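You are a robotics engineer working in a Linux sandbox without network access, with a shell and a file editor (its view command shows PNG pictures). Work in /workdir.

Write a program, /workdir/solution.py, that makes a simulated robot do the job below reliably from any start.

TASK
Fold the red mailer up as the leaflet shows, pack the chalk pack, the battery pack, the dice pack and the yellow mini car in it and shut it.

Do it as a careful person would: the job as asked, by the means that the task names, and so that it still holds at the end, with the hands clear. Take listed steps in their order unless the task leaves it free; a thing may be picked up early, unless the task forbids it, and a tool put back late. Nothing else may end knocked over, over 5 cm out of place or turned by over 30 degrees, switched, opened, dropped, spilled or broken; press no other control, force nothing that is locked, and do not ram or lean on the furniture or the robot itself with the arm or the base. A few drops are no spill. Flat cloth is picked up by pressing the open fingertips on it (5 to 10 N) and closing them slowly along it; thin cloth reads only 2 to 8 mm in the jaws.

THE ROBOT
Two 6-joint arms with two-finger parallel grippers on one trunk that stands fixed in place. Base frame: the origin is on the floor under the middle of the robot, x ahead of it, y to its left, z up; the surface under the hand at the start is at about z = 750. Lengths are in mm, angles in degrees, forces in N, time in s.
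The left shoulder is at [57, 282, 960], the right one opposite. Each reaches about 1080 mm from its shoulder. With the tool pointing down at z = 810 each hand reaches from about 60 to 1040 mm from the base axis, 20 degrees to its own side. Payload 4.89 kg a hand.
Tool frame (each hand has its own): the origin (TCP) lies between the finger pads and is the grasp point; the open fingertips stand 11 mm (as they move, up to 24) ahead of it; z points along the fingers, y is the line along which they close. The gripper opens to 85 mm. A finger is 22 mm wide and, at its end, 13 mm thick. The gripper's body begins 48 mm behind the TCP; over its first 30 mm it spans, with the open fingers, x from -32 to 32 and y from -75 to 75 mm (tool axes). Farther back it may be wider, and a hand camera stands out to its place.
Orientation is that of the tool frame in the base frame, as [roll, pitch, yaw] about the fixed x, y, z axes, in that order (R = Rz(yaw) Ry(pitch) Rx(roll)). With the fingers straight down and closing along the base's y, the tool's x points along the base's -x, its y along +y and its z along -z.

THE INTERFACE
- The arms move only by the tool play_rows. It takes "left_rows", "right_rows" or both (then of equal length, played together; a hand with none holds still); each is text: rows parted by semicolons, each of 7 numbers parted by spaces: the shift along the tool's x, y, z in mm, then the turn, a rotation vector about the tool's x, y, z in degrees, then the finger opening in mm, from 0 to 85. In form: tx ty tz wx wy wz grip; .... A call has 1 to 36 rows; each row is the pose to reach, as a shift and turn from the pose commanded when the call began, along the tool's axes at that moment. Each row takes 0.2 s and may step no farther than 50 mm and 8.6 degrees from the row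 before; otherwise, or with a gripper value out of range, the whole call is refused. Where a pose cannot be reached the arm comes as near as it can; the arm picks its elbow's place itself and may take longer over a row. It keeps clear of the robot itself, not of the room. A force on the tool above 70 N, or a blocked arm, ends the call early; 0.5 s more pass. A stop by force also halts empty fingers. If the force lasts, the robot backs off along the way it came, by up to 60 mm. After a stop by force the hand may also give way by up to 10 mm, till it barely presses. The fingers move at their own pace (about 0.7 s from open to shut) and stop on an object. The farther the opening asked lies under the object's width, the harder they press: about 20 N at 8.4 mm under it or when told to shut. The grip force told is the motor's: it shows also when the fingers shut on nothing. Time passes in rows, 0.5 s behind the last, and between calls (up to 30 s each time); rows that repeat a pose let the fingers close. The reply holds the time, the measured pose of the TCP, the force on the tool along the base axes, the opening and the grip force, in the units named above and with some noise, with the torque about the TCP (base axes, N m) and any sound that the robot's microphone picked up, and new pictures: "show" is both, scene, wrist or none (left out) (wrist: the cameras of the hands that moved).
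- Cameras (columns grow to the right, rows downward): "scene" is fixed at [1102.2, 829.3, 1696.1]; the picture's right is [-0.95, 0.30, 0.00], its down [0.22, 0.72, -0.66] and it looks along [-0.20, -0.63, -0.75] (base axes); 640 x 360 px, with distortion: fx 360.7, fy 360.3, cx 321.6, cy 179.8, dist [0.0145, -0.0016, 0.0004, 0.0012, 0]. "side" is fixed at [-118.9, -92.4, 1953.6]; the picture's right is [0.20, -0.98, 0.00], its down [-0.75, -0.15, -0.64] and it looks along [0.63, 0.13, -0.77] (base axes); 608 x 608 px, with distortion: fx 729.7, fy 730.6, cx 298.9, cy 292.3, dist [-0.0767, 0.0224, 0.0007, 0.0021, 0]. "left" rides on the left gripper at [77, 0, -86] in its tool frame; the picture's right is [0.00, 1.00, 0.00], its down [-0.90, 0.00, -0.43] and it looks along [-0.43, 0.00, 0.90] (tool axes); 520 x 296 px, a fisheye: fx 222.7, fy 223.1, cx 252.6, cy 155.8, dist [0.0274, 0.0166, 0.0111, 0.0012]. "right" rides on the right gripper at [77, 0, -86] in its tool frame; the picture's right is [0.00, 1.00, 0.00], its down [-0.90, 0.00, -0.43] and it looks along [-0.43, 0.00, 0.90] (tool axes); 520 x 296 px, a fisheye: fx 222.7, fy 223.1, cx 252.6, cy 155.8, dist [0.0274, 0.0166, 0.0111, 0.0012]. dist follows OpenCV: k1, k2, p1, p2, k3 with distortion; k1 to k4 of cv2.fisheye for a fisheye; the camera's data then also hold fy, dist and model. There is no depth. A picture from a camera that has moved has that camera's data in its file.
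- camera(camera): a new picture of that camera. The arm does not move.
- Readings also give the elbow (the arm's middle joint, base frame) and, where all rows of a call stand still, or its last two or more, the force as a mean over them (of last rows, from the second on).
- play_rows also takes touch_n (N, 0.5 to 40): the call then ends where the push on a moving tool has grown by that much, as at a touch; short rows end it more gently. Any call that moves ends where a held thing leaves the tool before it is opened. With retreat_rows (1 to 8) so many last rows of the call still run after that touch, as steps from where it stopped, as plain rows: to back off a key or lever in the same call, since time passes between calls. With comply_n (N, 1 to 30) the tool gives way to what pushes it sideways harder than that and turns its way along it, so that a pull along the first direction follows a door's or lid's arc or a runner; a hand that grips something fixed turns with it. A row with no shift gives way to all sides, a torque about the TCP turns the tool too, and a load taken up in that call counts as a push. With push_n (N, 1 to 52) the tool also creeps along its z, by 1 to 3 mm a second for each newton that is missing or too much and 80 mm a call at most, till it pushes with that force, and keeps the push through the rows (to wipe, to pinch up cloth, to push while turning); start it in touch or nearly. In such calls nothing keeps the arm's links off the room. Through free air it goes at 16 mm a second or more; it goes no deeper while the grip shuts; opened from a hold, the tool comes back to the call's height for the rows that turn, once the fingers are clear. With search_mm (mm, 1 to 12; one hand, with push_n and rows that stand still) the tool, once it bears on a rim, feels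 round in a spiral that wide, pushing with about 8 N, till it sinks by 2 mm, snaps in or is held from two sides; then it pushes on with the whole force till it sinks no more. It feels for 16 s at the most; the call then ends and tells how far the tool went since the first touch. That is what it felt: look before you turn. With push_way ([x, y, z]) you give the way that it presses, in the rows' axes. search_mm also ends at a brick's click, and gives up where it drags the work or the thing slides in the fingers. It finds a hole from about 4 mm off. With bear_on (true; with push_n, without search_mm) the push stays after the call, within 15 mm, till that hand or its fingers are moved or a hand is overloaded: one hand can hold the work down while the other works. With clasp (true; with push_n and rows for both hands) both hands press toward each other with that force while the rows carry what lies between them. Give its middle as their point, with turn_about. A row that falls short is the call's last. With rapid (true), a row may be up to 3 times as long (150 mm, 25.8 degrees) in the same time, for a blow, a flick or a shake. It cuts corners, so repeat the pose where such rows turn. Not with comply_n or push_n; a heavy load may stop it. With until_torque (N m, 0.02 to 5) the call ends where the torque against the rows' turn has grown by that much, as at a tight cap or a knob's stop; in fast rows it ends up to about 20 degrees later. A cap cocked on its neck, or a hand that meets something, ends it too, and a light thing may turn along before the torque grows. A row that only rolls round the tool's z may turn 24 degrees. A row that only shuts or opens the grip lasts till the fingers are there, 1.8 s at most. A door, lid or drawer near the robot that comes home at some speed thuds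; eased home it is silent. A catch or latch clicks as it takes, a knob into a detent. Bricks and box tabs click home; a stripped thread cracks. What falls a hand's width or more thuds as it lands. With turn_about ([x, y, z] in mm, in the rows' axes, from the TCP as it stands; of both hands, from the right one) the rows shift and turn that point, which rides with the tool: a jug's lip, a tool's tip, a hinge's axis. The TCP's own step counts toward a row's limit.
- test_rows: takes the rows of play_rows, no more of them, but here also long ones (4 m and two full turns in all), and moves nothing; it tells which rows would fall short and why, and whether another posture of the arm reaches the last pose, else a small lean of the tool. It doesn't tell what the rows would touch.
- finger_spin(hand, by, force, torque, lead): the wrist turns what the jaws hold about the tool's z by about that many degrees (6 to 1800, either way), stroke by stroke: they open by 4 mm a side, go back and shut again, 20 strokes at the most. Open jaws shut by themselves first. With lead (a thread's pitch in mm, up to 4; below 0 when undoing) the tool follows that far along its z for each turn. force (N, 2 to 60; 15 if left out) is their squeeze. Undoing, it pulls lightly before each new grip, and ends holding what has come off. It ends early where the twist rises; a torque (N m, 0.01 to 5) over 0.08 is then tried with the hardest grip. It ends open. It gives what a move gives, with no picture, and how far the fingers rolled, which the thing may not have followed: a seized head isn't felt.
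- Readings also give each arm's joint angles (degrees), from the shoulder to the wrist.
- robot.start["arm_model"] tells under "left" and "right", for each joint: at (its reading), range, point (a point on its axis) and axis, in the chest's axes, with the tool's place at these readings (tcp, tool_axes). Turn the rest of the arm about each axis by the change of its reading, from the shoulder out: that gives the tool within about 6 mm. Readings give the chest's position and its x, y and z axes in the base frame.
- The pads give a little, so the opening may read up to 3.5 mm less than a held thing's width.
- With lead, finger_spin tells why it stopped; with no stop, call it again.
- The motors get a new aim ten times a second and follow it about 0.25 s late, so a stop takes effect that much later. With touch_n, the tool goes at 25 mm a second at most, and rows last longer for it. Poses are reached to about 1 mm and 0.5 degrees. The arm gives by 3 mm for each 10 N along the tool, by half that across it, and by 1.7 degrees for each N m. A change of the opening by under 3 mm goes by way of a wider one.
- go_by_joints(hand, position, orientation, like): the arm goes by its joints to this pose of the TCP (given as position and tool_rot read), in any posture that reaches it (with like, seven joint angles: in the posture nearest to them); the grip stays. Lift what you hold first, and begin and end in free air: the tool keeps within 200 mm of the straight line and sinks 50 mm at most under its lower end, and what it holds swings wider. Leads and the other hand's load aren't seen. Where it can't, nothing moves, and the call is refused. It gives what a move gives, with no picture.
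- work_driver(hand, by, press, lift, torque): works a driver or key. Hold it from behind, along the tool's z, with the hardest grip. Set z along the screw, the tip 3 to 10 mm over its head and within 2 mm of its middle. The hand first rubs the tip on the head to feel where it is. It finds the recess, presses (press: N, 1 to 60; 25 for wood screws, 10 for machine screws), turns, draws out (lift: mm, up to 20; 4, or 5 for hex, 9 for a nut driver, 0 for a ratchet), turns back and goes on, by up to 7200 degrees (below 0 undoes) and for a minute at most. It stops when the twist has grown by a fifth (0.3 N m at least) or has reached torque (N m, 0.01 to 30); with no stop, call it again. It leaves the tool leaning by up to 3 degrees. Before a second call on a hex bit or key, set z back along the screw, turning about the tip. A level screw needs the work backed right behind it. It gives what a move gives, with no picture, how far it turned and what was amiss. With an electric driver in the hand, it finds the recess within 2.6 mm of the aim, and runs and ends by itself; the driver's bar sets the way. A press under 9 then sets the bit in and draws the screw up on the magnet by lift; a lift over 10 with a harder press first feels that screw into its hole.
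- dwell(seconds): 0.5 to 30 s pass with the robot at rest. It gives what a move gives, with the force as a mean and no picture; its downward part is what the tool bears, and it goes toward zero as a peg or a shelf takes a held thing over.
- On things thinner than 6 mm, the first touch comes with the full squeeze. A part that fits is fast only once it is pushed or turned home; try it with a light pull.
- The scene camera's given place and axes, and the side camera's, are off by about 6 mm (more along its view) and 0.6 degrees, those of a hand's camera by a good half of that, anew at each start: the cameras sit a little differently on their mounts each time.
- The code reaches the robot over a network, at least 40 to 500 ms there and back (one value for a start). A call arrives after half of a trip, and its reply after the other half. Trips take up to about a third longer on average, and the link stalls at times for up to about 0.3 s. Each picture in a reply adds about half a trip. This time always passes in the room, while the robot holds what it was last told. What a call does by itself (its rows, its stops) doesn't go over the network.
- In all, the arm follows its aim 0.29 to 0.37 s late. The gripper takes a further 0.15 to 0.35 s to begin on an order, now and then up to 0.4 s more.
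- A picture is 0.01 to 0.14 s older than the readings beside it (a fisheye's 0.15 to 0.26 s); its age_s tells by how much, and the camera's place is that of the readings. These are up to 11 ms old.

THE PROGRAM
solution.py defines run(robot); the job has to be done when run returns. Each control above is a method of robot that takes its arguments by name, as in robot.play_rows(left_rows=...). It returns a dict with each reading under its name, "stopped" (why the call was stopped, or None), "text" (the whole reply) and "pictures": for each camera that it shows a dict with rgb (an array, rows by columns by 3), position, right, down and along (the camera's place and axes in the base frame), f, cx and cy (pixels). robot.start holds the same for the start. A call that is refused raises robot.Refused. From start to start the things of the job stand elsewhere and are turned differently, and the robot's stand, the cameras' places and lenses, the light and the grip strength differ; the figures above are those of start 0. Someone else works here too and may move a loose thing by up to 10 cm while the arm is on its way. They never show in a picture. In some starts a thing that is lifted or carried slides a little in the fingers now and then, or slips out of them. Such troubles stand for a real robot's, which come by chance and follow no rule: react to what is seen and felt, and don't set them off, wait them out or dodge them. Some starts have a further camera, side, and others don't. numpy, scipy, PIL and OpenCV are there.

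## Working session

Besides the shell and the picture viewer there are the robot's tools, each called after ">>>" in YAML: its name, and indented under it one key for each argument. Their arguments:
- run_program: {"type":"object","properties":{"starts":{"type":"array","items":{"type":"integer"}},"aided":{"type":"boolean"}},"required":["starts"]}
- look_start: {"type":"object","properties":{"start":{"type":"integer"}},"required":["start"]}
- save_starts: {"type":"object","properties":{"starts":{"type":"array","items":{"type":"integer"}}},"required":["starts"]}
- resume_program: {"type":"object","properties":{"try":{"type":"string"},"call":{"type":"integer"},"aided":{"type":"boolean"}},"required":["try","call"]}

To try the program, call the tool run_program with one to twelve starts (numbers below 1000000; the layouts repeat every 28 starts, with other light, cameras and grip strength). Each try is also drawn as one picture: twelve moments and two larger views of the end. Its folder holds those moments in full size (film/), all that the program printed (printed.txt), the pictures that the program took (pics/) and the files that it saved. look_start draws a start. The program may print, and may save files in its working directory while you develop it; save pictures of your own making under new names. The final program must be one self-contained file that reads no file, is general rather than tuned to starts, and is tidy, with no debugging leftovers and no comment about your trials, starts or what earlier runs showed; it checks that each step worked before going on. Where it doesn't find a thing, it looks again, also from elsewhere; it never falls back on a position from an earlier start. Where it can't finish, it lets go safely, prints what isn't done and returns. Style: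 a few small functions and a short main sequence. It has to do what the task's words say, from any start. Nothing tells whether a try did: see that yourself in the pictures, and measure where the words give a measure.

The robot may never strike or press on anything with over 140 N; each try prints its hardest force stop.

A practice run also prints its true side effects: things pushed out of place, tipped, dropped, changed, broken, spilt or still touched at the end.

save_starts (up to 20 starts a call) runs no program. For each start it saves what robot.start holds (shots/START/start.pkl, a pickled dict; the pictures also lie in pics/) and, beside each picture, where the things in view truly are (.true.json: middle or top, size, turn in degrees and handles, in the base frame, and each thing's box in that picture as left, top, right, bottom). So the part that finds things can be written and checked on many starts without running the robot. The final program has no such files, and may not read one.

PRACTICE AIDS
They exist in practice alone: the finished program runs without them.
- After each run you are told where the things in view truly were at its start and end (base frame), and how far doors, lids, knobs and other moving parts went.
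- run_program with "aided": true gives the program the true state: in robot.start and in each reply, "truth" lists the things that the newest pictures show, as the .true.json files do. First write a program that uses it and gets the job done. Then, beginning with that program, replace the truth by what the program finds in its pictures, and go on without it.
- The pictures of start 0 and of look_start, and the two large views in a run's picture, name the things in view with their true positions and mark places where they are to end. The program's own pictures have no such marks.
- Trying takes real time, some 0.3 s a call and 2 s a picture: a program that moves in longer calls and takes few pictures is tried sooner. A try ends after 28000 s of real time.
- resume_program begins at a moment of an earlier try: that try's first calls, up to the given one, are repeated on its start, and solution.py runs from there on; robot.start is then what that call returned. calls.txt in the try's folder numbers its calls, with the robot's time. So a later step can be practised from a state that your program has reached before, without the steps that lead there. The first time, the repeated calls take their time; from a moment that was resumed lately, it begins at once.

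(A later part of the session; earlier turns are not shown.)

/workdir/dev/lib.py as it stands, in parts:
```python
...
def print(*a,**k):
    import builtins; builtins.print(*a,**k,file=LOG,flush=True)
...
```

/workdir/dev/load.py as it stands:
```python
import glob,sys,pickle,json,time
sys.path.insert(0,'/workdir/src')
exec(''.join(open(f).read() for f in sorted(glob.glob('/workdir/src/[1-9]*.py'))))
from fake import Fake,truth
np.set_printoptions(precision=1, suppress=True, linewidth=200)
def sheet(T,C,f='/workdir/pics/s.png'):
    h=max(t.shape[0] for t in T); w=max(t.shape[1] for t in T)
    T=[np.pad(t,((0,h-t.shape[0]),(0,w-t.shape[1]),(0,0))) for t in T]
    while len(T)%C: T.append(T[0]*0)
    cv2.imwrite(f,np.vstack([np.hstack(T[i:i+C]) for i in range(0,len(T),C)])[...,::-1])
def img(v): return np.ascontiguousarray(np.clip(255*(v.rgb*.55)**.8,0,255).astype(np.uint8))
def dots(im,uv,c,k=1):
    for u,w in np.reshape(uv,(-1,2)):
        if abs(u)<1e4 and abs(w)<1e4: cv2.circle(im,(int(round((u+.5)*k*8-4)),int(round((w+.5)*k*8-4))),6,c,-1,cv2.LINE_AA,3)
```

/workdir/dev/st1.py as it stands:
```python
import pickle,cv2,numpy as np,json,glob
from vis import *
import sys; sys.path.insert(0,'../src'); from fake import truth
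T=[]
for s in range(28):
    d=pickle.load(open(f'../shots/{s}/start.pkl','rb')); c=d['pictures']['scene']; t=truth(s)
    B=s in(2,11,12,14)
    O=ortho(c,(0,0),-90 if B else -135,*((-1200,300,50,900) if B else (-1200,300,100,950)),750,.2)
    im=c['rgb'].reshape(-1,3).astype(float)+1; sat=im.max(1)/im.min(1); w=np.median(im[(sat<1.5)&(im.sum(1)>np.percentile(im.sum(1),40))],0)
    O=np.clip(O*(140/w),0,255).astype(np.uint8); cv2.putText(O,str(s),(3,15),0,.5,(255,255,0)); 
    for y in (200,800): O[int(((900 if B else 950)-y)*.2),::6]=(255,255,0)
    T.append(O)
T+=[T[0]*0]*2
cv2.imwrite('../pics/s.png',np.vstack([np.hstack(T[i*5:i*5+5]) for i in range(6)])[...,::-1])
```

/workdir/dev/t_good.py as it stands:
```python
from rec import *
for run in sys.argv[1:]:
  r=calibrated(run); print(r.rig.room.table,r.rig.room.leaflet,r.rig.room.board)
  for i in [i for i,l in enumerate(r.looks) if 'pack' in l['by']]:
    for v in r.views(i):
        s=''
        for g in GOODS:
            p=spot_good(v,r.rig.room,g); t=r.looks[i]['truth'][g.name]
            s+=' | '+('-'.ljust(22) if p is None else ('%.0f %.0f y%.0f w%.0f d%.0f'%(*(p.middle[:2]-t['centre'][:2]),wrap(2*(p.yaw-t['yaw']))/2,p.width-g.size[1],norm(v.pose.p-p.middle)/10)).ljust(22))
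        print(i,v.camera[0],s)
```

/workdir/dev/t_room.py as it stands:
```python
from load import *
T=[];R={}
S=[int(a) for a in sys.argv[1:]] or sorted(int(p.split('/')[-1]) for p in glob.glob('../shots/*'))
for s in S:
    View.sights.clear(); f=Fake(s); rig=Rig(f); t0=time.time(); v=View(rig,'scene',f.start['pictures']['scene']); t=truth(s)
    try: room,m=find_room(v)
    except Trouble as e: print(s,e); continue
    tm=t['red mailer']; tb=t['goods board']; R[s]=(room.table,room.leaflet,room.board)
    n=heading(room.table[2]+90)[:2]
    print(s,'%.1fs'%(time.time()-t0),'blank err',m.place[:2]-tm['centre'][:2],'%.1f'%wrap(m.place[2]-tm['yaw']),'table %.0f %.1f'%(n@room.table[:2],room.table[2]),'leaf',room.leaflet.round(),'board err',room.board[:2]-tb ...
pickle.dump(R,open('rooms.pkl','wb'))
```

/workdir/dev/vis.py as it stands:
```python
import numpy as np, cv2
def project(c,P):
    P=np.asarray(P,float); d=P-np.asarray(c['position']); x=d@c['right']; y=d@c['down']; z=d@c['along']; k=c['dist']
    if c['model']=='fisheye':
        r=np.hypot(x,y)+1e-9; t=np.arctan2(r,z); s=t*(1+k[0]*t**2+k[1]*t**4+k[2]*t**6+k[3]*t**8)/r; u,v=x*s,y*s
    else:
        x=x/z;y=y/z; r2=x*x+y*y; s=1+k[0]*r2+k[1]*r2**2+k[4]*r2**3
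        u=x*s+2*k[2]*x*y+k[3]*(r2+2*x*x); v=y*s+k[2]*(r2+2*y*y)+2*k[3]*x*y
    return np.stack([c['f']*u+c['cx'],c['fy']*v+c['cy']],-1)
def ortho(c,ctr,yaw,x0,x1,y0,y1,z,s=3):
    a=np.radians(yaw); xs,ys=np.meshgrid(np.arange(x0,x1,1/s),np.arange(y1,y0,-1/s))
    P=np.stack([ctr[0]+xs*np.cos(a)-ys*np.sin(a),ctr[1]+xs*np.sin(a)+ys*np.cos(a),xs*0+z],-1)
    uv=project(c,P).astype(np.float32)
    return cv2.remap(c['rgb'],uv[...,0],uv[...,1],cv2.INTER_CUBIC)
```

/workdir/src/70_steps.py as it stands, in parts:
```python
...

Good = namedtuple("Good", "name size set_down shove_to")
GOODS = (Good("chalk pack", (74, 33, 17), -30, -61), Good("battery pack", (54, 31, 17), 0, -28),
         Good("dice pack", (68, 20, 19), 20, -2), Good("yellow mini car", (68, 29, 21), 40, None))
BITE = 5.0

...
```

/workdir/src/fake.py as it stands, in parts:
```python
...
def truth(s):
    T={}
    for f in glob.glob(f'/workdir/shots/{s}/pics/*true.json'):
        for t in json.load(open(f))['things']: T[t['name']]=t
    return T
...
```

```bash
cd /workdir; python3 - <<'E'
p='src/70_steps.py'; s=open(p).read()
a=s.index('Good = namedtuple'); b=s.index('BITE = 5.0')
open(p,'w').write(s[:a]+s[b:])
p='dev/t_room.py'; s=open(p).read()
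s=s.replace("tb=t['goods board']","tb=t.get('goods board',dict(centre=[0,0],yaw=0))")
open(p,'w').write(s)
E
cd dev; (time python3 t_good.py 043_start19 043_start75) 2>&1 | tail -50
```

```text
53 l  | 5 -3 y1 w-2 d44        | -1 -1 y-11 w9 d63      | 9 15 y5 w-0 d58        | -3 8 y0 w4 d71        
53 r  | -                      | -1 -1 y0 w1 d22        | -1 -2 y-1 w2 d23       | -1 2 y1 w6 d26        
54 s  | -                      | -                      | -                      | 6 8 y3 w-1 d145       
54 l  | 5 -3 y1 w-1 d44        | 0 -3 y-1 w-3 d45       | 9 15 y5 w-0 d58        | -2 7 y1 w10 d71       
54 r  | 1 1 y-0 w1 d25         | 0 -0 y0 w-0 d24        | 9 16 y-0 w-1 d36       | -1 12 y8 w19 d47      
55 s  | -                      | -                      | -2 2 y-6 w-9 d146      | 5 9 y1 w-4 d145       
55 l  | 5 -4 y1 w-0 d44        | 0 -4 y-0 w-3 d45       | 9 15 y5 w1 d58         | -3 9 y0 w4 d71        
55 r  | -                      | -                      | -1 -2 y-0 w0 d23       | -2 3 y0 w12 d31       
56 s  | -                      | -                      | -                      | 6 8 y3 w-1 d145       
56 l  | 5 -4 y1 w-0 d44        | 1 -16 y-1 w22 d45      | 3 -5 y-2 w-4 d46       | -1 7 y0 w10 d71       
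56 r  | 19 -0 y-0 w-1 d26      | -4 -10 y-0 w22 d24     | 20 -3 y2 w-2 d25       | 0 9 y0 w20 d45        
57 s  | -                      | -                      | -                      | 6 8 y10 w2 d145       
57 l  | 5 -4 y1 w-0 d44        | -0 -16 y0 w22 d45      | 3 -5 y-3 w-3 d46       | -1 6 y0 w10 d71       
57 r  | -                      | -                      | -                      | 1 -0 y-1 w-3 d23      
58 s  | -                      | -34 -6 y60 w-16 d122   | -                      | -13 -6 y11 w-10 d124  
58 l  | 4 -4 y1 w-1 d44        | -1 -16 y-0 w22 d45     | -17 -2 y-5 w-3 d45     | -2 -2 y-2 w1 d47      
58 r  | 1 5 y2 w4 d50          | -4 -6 y2 w25 d48       | -19 6 y-3 w-0 d46      | -1 2 y3 w2 d44        
[685.52, 70.51, -166.3] [0.2, 0.2, 0.18, 0.24, 0.25, 0.24, 0.29] 0.9850746268656716
[ 554.1  197.1 -135.2] [1109.7  292.4 -151.5] [ 487.7 -220.4 -123.2]
49 s  | 2 0 y1 w-6 d144        | 1 1 y-0 w-13 d144      | -                      | 5 9 y0 w-2 d143       
49 l  | -1 -0 y1 w16 d68       | -1 0 y0 w10 d63        | 1 1 y3 w4 d59          | -4 11 y1 w12 d72      
49 r  | -                      | -                      | -                      | -                     
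50 s  | 3 0 y7 w-2 d143        | 3 -1 y-1 w-9 d144      | -                      | 4 9 y3 w-1 d143       
50 l  | -2 1 y-4 w19 d68       | -1 -1 y2 w10 d63       | 1 1 y3 w4 d59          | -3 11 y0 w12 d72      
50 r  | -0 -0 y-0 w2 d22       | -0 1 y-0 w2 d23        | 2 -1 y-1 w10 d26       | 0 3 y1 w1 d23         
51 s  | -                      | 1 1 y-0 w-13 d144      | -                      | 5 9 y0 w-2 d143       
51 l  | 6 -5 y0 w-3 d46        | -1 1 y2 w9 d63         | 1 0 y3 w4 d59          | -2 9 y1 w17 d72       
51 r  | 6 -2 y0 w-0 d24        | -0 3 y2 w10 d42        | 3 3 y3 w1 d39          | -                     
52 s  | -                      | 1 1 y-0 w-13 d144      | -                      | 4 9 y-2 w-1 d143      
52 l  | 6 -5 y0 w-3 d46        | -0 -1 y0 w9 d63        | 2 0 y4 w3 d59          | -4 11 y0 w11 d72      
52 r  | -                      | 1 0 y-0 w1 d22         | -0 -0 y-0 w1 d23       | -0 3 y1 w7 d26        
53 s  | -                      | -7 -4 y1 w-13 d125     | -                      | 5 9 y-2 w-3 d143      
53 l  | 6 -5 y1 w-1 d46        | 1 -3 y1 w-3 d46        | 1 1 y4 w5 d59          | -17 -3 y83 w-4 d72    
53 r  | 3 1 y0 w1 d25          | 2 0 y1 w0 d24          | 3 2 y4 w2 d36          | -18 -2 y67 w1 d49     
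54 s  | -                      | -6 -5 y1 w-12 d125     | -                      | 5 9 y0 w-2 d143       
54 l  | 6 -5 y1 w-2 d46        | 1 -3 y1 w-3 d46        | 1 -0 y3 w4 d59         | -4 12 y1 w11 d72      
54 r  | -                      | -                      | 0 -0 y1 w-0 d22        | -1 4 y-0 w13 d31      
55 s  | -                      | -22 -15 y10 w18 d126   | -                      | 5 9 y-2 w-3 d143      
55 l  | 5 -5 y1 w-1 d46        | -4 -15 y-1 w24 d46     | 2 -3 y-0 w-3 d46       | -                     
55 r  | 3 2 y1 w1 d25          | -5 -9 y0 w25 d24       | 3 1 y1 w-2 d24         | -6 13 y19 w17 d46     
56 s  | -                      | -21 -16 y2 w22 d126    | -                      | 5 8 y-2 w1 d143       
56 l  | 5 -5 y1 w-1 d46        | -5 -15 y-1 w24 d46     | -13 10 y-9 w-3 d45     | -2 9 y1 w16 d72       
56 r  | -                      | -                      | -                      | 1 2 y-1 w-3 d22       
57 s  | -                      | -16 -16 y-7 w22 d125   | -                      | -10 -2 y-1 w2 d129    
57 l  | 6 -5 y-1 w-1 d46       | -3 -14 y-2 w22 d46     | 3 -4 y2 w-3 d46        | 2 -3 y-2 w-3 d47      
57 r  | 4 8 y-1 w4 d51         | -7 -4 y-0 w28 d48      | 2 7 y4 w2 d47          | 1 3 y2 w6 d45         

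real	0m26.763s
user	0m27.773s
sys	0m0.647s
```

```bash
cd /workdir/dev; (time python3 t_room.py) 2>&1 | tail -60
```

```text
0 2.7s blank err [-4.2  6.2] -1.0 table 294 -135.4 leaf [1235.  298. -135.] board err [-1.  12.9] 0.3
1 2.5s blank err [ -0.6 -11.6] 2.0 table 251 -134.8 leaf [1088.  270. -135.] board err [ 5.5 -2.5] 0.2
2 2.6s blank err [  8.  -20.2] 1.0 table 207 -88.6 leaf [534. 973. -96.] board err [-44.4 -47.2] 0.4
3 2.9s blank err [ -6.6 -15. ] 1.0 table 253 -135.1 leaf [1150.  264. -130.] board err [ -6.5 -22.2] 0.9
4 2.7s blank err [-16.2 -15.9] 0.0 table 150 -135.3 leaf [1103.  410. -142.] board err [ -5.2 -15.9] 0.1
5 3.2s blank err [ -2.7 -18.8] 1.0 table 262 -134.5 leaf [1145.  260. -129.] board err [ 3.1 -9. ] 0.8
6 3.3s blank err [6.9 9.1] 1.0 table 345 -135.6 leaf [1206.  174. -134.] board err [13.3 13.6] 0.7
7 2.7s blank err [-15.5 -46.1] 0.0 table 210 -135.2 leaf [1160.  346. -127.] board err [-16.9 -35.6] -1.2
8 2.8s blank err [ -2.6 -10.1] -1.0 table 239 -135.8 leaf [1106.  275. -154.] board err [ 2.6 -0. ] 0.2
9 2.5s blank err [2.4 8.8] 0.0 table 243 -135.3 leaf [1086.  302. -135.] board err [ 9.7 19.5] 0.7
10 2.5s blank err [ 4.  29.1] 2.0 table 322 -135.8 leaf [1214.  247. -129.] board err [ 8.5 49. ] 0.9
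11 2.7s blank err [24.8 -9. ] -1.0 table 209 -91.2 leaf [576. 970. -93.] board err [15.3 -4.9] -1.2
12 2.7s blank err [-1.2 -4.4] -1.0 table 197 -89.9 leaf [552. 967. -82.] board err [0.5 6.8] 0.7
13 3.0s blank err [14.2 -2.8] 1.0 table 254 -135.4 leaf [1210.  403. -138.] board err [20.1 -3.5] 0.6
14 3.5s blank err [ -3.3 -10. ] 1.0 table 203 -89.1 leaf [502. 912. -95.] board err [-7.3  0.2] 1.2
15 3.4s blank err [-23.7   9.4] 0.0 table 147 -137.5 leaf [1154.  358. -134.] board err [-16.6  15. ] 0.2
16 3.2s blank err [ 4.8 19.8] -1.0 table 288 -135.1 leaf [1158.  241. -131.] board err [ 9.9 30.1] 0.6
17 2.9s blank err [-2.1  5.1] 0.0 table 197 -134.9 leaf [1084.  371. -140.] board err [ 1.4 12.6] 0.4
18 3.5s blank err [15.  18.1] -1.0 table 185 -136.0 leaf [1105.  385. -145.] board err [18.2 27. ] -1.4
19 3.1s blank err [  6.9 -14.9] 0.0 table 275 -134.1 leaf [1109.  286. -150.] board err [ 15.  -12.3] 0.2
20 3.1s blank err [ -5.  -10.3] 0.0 table 354 -134.9 leaf [1160.  207. -132.] board err [-5.2 -3.7] -1.2
21 3.7s blank err [-17.  -25.5] 0.0 table 158 -135.1 leaf [1113.  371. -137.] board err [ -7.4 -26.9] 2.5
22 3.7s blank err [ -0.2 -16.9] -1.0 table 258 -134.8 leaf [1083.  275. -139.] board err [ -6.1 -19.8] -1.5
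23 3.8s blank err [-17.7 -16.9] 0.0 table 146 -135.5 leaf [1128.  434. -139.] board err [-16.3 -11. ] -0.9
24 3.5s blank err [2.1 1.6] 0.0 table 243 -135.6 leaf [1128.  334. -136.] board err [15.9 15. ] 0.4
25 3.8s blank err [ -9.1 -15.2] 1.0 table 294 -135.4 leaf [1187.  313. -139.] board err [-6.8 -7.2] 0.6
26 3.9s blank err [-1.9 11.3] -1.0 table 216 -136.0 leaf [1185.  314. -129.] board err [-6.5 28.3] -0.7
27 3.9s blank err [10.5 -2.6] 0.0 table 199 -135.8 leaf [1124.  368. -135.] board err [11.6 -0.9] -0.1
28 3.9s blank err [-8.4 -1. ] 0.0 table 308 -133.1 leaf [1224.  297. -133.] board err [-5.1  4. ] -0.1
29 4.1s blank err [7.7 4.1] 1.0 table 256 -135.1 leaf [1096.  300. -137.] board err [15.3 21.2] -0.1
30 4.5s blank err [  4.3 -11.4] 1.0 table 210 -89.4 leaf [519. 970. -93.] board err [436.4 169.4] -52.1
31 4.3s blank err [-11.3   6.5] -1.0 table 242 -134.6 leaf [1125.  293. -125.] board err [-8.6  5.4] 0.1
34 4.0s blank err [ 4.6 -0.6] 0.0 table 346 -135.8 leaf [1201.  159. -135.] board err [4.4 5.8] 0.5
35 3.8s blank err [-6.8 -1.8] 1.0 table 200 -134.5 leaf [1163.  398. -127.] board err [-7.5 12.7] -0.5
36 4.0s blank err [ -3.  -11.3] 1.0 table 255 -134.7 leaf [1108.  281. -153.] board err [ 1.7 -6. ] -0.0
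37 3.9s blank err [2.4 0.5] 0.0 table 257 -133.8 leaf [1082.  300. -133.] board err [ 8.2 17.2] -0.5
39 3.9s blank err [ 11.1 -47.9] 2.0 table 215 -88.9 leaf [566. 945. -94.] board err [429.7 134. ] 84.5
40 4.0s blank err [-2.6 10.6] -1.0 table 211 -89.2 leaf [572. 976. -86.] board err [-2.4 23.6] 0.1
41 3.3s blank err [-9.8  2.9] 0.0 table 233 -135.7 leaf [1191.  406. -139.] board err [-6.6  8.1] -1.1
42 3.8s blank err [-6.  16.2] -1.0 table 193 -89.9 leaf [510. 923. -95.] board err [-15.5  20.7] -0.9
45 3.6s blank err [ -5.7 -10.8] 0.0 table 187 -136.0 leaf [1083.  355. -139.] board err [-11.7   3.3] -0.6
46 3.4s blank err [  7.8 -20.7] 0.0 table 207 -135.7 leaf [1100.  346. -143.] board err [  8.3 -11.1] -1.0
47 3.4s blank err [-4.4  1.6] 1.0 table 248 -135.3 leaf [1109.  292. -152.] board err [4.3 6.9] -1.0
51 3.9s blank err [-16.9  -7.7] -1.0 table 135 -135.3 leaf [1141.  427. -142.] board err [-16.1   2.6] -0.6
53 4.2s blank err [  0.5 -17.5] 1.0 table 304 -135.5 leaf [1199.  316. -139.] board err [10.6 -9.4] 1.8
54 4.0s blank err [12.1  4.4] 1.0 table 251 -135.0 leaf [1208.  319. -130.] board err [19.6 13.8] 0.3
55 4.2s blank err [ 1.9 19.7] -1.0 table 190 -135.3 leaf [1114.  383. -135.] board err [ 9.1 35.8] 0.4
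75 3.8s blank err [ 5.6 -5.5] 1.0 table 259 -135.2 leaf [1122.  293. -152.] board err [11.   1.9] -0.8

real	2m47.371s
user	2m42.514s
sys	0m1.336s
```

```bash
cd /workdir/dev; grep -n -i -A14 "def drag" e*.py lib.py st1.py | head -70; grep -i -n "drag" ../runs/0{19,20,21}_start19/printed.txt | head -20; python3 - <<'E'
from load import *
R=pickle.load(open('rooms.pkl','rb'))
print([ (k) for k in truth(0) if 'mailer' not in k])
for s in range(28):
    t=truth(s); m=t['red mailer']; b=t.get('goods board',dict(centre=[0,0],yaw=0))
    print(s,np.round(m['centre'][:2]),m['yaw'],'board',np.round(b['centre'][:2]),b['yaw'],[ (k[:5],np.round(v['centre'][:2]).tolist(),v['yaw']) for k,v in t.items() if 'pack' in k or 'car' in k][:4] if s<4 or s in(11,12) else '')
E
```

```text
lib.py:137:def drag(b,h,F,G,N=15,at=(0,-8),cam=-Y):
lib.py-138-    R=axes(-Z,cam); p=A([*at,3.])
lib.py-139-    T=lambda F,z: F.P(p+Z*(z+11),R,85)
lib.py-140-    b.go(h,T(F,130),T(F,4)); b.go(h,b.cmd[h],hold=6,push_n=N); st(b,F,'press',h,(0,0,11))
lib.py-141-    c=b.cmd[h]; z=c.p[2]-T(F,0).p[2]; dy=(G.yaw-F.yaw+180)%360-180
lib.py-142-    n=int(max(abs(dy)/4,np.linalg.norm(G.c-F.c)/10))+1
lib.py-143-    b.go(h,*[T(Frame(F.c+(G.c-F.c)*k/n,F.yaw+dy*k/n),z) for k in range(1,n+1)]); st(b,G,'dragged',h,(0,0,11)); print(b.last[h+'_wrist_torque'])
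lib.py-144-    lift(b,h,8); lift(b,h,120)
lib.py-145-
lib.py-146-def pry(b,F,h,edge,o,r,cam,top,l0=2.5,l1=2.5,comp=2.5,grow=0,N=6,leave=True):
lib.py-147-    edge=A(edge,float); o=unit(o)
lib.py-148-    P=lambda p,l=l0: pad(F,p,o,l,85,cam)
lib.py-149-    b.go(h,P(edge+8*o+Z*70),P(edge+8*o+Z*15),P(edge+7*o+Z*(4+13*sn(l0))))
lib.py-150-    b.go(h,b.cmd[h],hold=5,push_n=4,way=-Z); sp(b,F,h,o,'table')
lib.py-151-    m=b.meas(h); b.go(h,Pose(m.p-F.R@o*2,m.R))
../runs/020_start19/printed.txt:16:dragged l tip [ 1.4 -8.7  1.4] F [ 1.3 -3.4 11.4] g 87.3 t 46.0
../runs/020_start19/printed.txt:18:dragged {'right lid wing': 1.0, 'back wall': 1.4, 'lid': 1.9} [[681.0, 77.0, 753.0], -163.0, 1]
../runs/021_start19/printed.txt:51:dragged {'right front ear': 1.2, 'right lid wing': 1.5, 'front wall': 5.2, 'back wall': 19.5, 'tuck flap': -38.4, 'lid': 75.7} [[659.0, 105.0, 757.0], -149.0, 5]
['chalk pack', 'battery pack', 'dice pack', 'yellow mini car', 'goods board']
0 [789. 228.] -135.0 board [ 509. -117.] -33.0 [('chalk', [490.0, -146.0], -36.0), ('batte', [528.0, -88.0], -30.0), ('dice ', [566.0, -29.0], -23.0), ('yello', [452.0, -205.0], -39.0)]
1 [664. 185.] -135.0 board [ 599. -277.] -11.0 [('chalk', [592.0, -312.0], -14.0), ('batte', [605.0, -243.0], -7.0), ('dice ', [618.0, -174.0], -1.0), ('yello', [579.0, -380.0], -17.0)]
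2 [325. 569.] -87.0 board [437. 168.] -53.0 [('chalk', [409.0, 147.0], -56.0), ('batte', [465.0, 189.0], -50.0), ('dice ', [521.0, 232.0], -43.0), ('yello', [354.0, 104.0], -59.0)]
3 [756.  66.] -38.0 board [ 613. -199.] 20.0 [('chalk', [625.0, -232.0], 17.0), ('batte', [601.0, -166.0], 23.0), ('dice ', [578.0, -101.0], 29.0), ('yello', [649.0, -298.0], 14.0)]
4 [695. 305.] -160.0 board [435. -12.] -46.0 
5 [695. 159.] -129.0 board [ 614. -207.] 46.0 
6 [764.  57.] -167.0 board [ 641. -343.] -3.0 
7 [758. 291.] -118.0 board [ 600. -123.] -6.0 
8 [667. 158.] -141.0 board [ 456. -176.] 52.0 
9 [736. 168.] -152.0 board [ 481. -212.] 116.0 
10 [785. 123.] -152.0 board [ 733. -280.] 34.0 
11 [354. 506.] -97.0 board [417. 178.] 86.0 [('chalk', [452.0, 175.0], 82.0), ('batte', [382.0, 181.0], 89.0), ('dice ', [312.0, 186.0], 95.0), ('yello', [522.0, 170.0], 80.0)]
12 [431. 515.] 48.0 board [574. 208.] -164.0 [('chalk', [564.0, 241.0], -167.0), ('batte', [584.0, 174.0], -160.0), ('dice ', [604.0, 107.0], -154.0), ('yello', [544.0, 308.0], -170.0)]
13 [818. 261.] -141.0 board [613. -72.] 32.0 
14 [340. 437.] -83.0 board [564. 177.] 75.0 
15 [757. 290.] -166.0 board [ 602. -150.] 53.0 
16 [670. 102.] -140.0 board [ 580. -231.] -145.0 
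17 [673. 151.] -114.0 board [ 570. -230.] -154.0 
18 [703. 134.] -102.0 board [ 450. -108.] 100.0 
19 [685.  70.] -166.0 board [ 485. -222.] 55.0 
20 [729. 109.] -137.0 board [ 500. -264.] -99.0 
21 [688. 191.] -161.0 board [ 563. -134.] -147.0 
22 [708.  74.] -133.0 board [ 623. -291.] -156.0 
23 [760. 352.] -149.0 board [433.  42.] -60.0 
24 [736. 209.] -154.0 board [ 523. -184.] 112.0 
25 [799. 218.] -150.0 board [ 731. -244.] -180.0 
26 [743. 236.] -121.0 board [ 598. -179.] 134.0 
27 [769. 239.] -146.0 board [ 557. -131.] -5.0 
```

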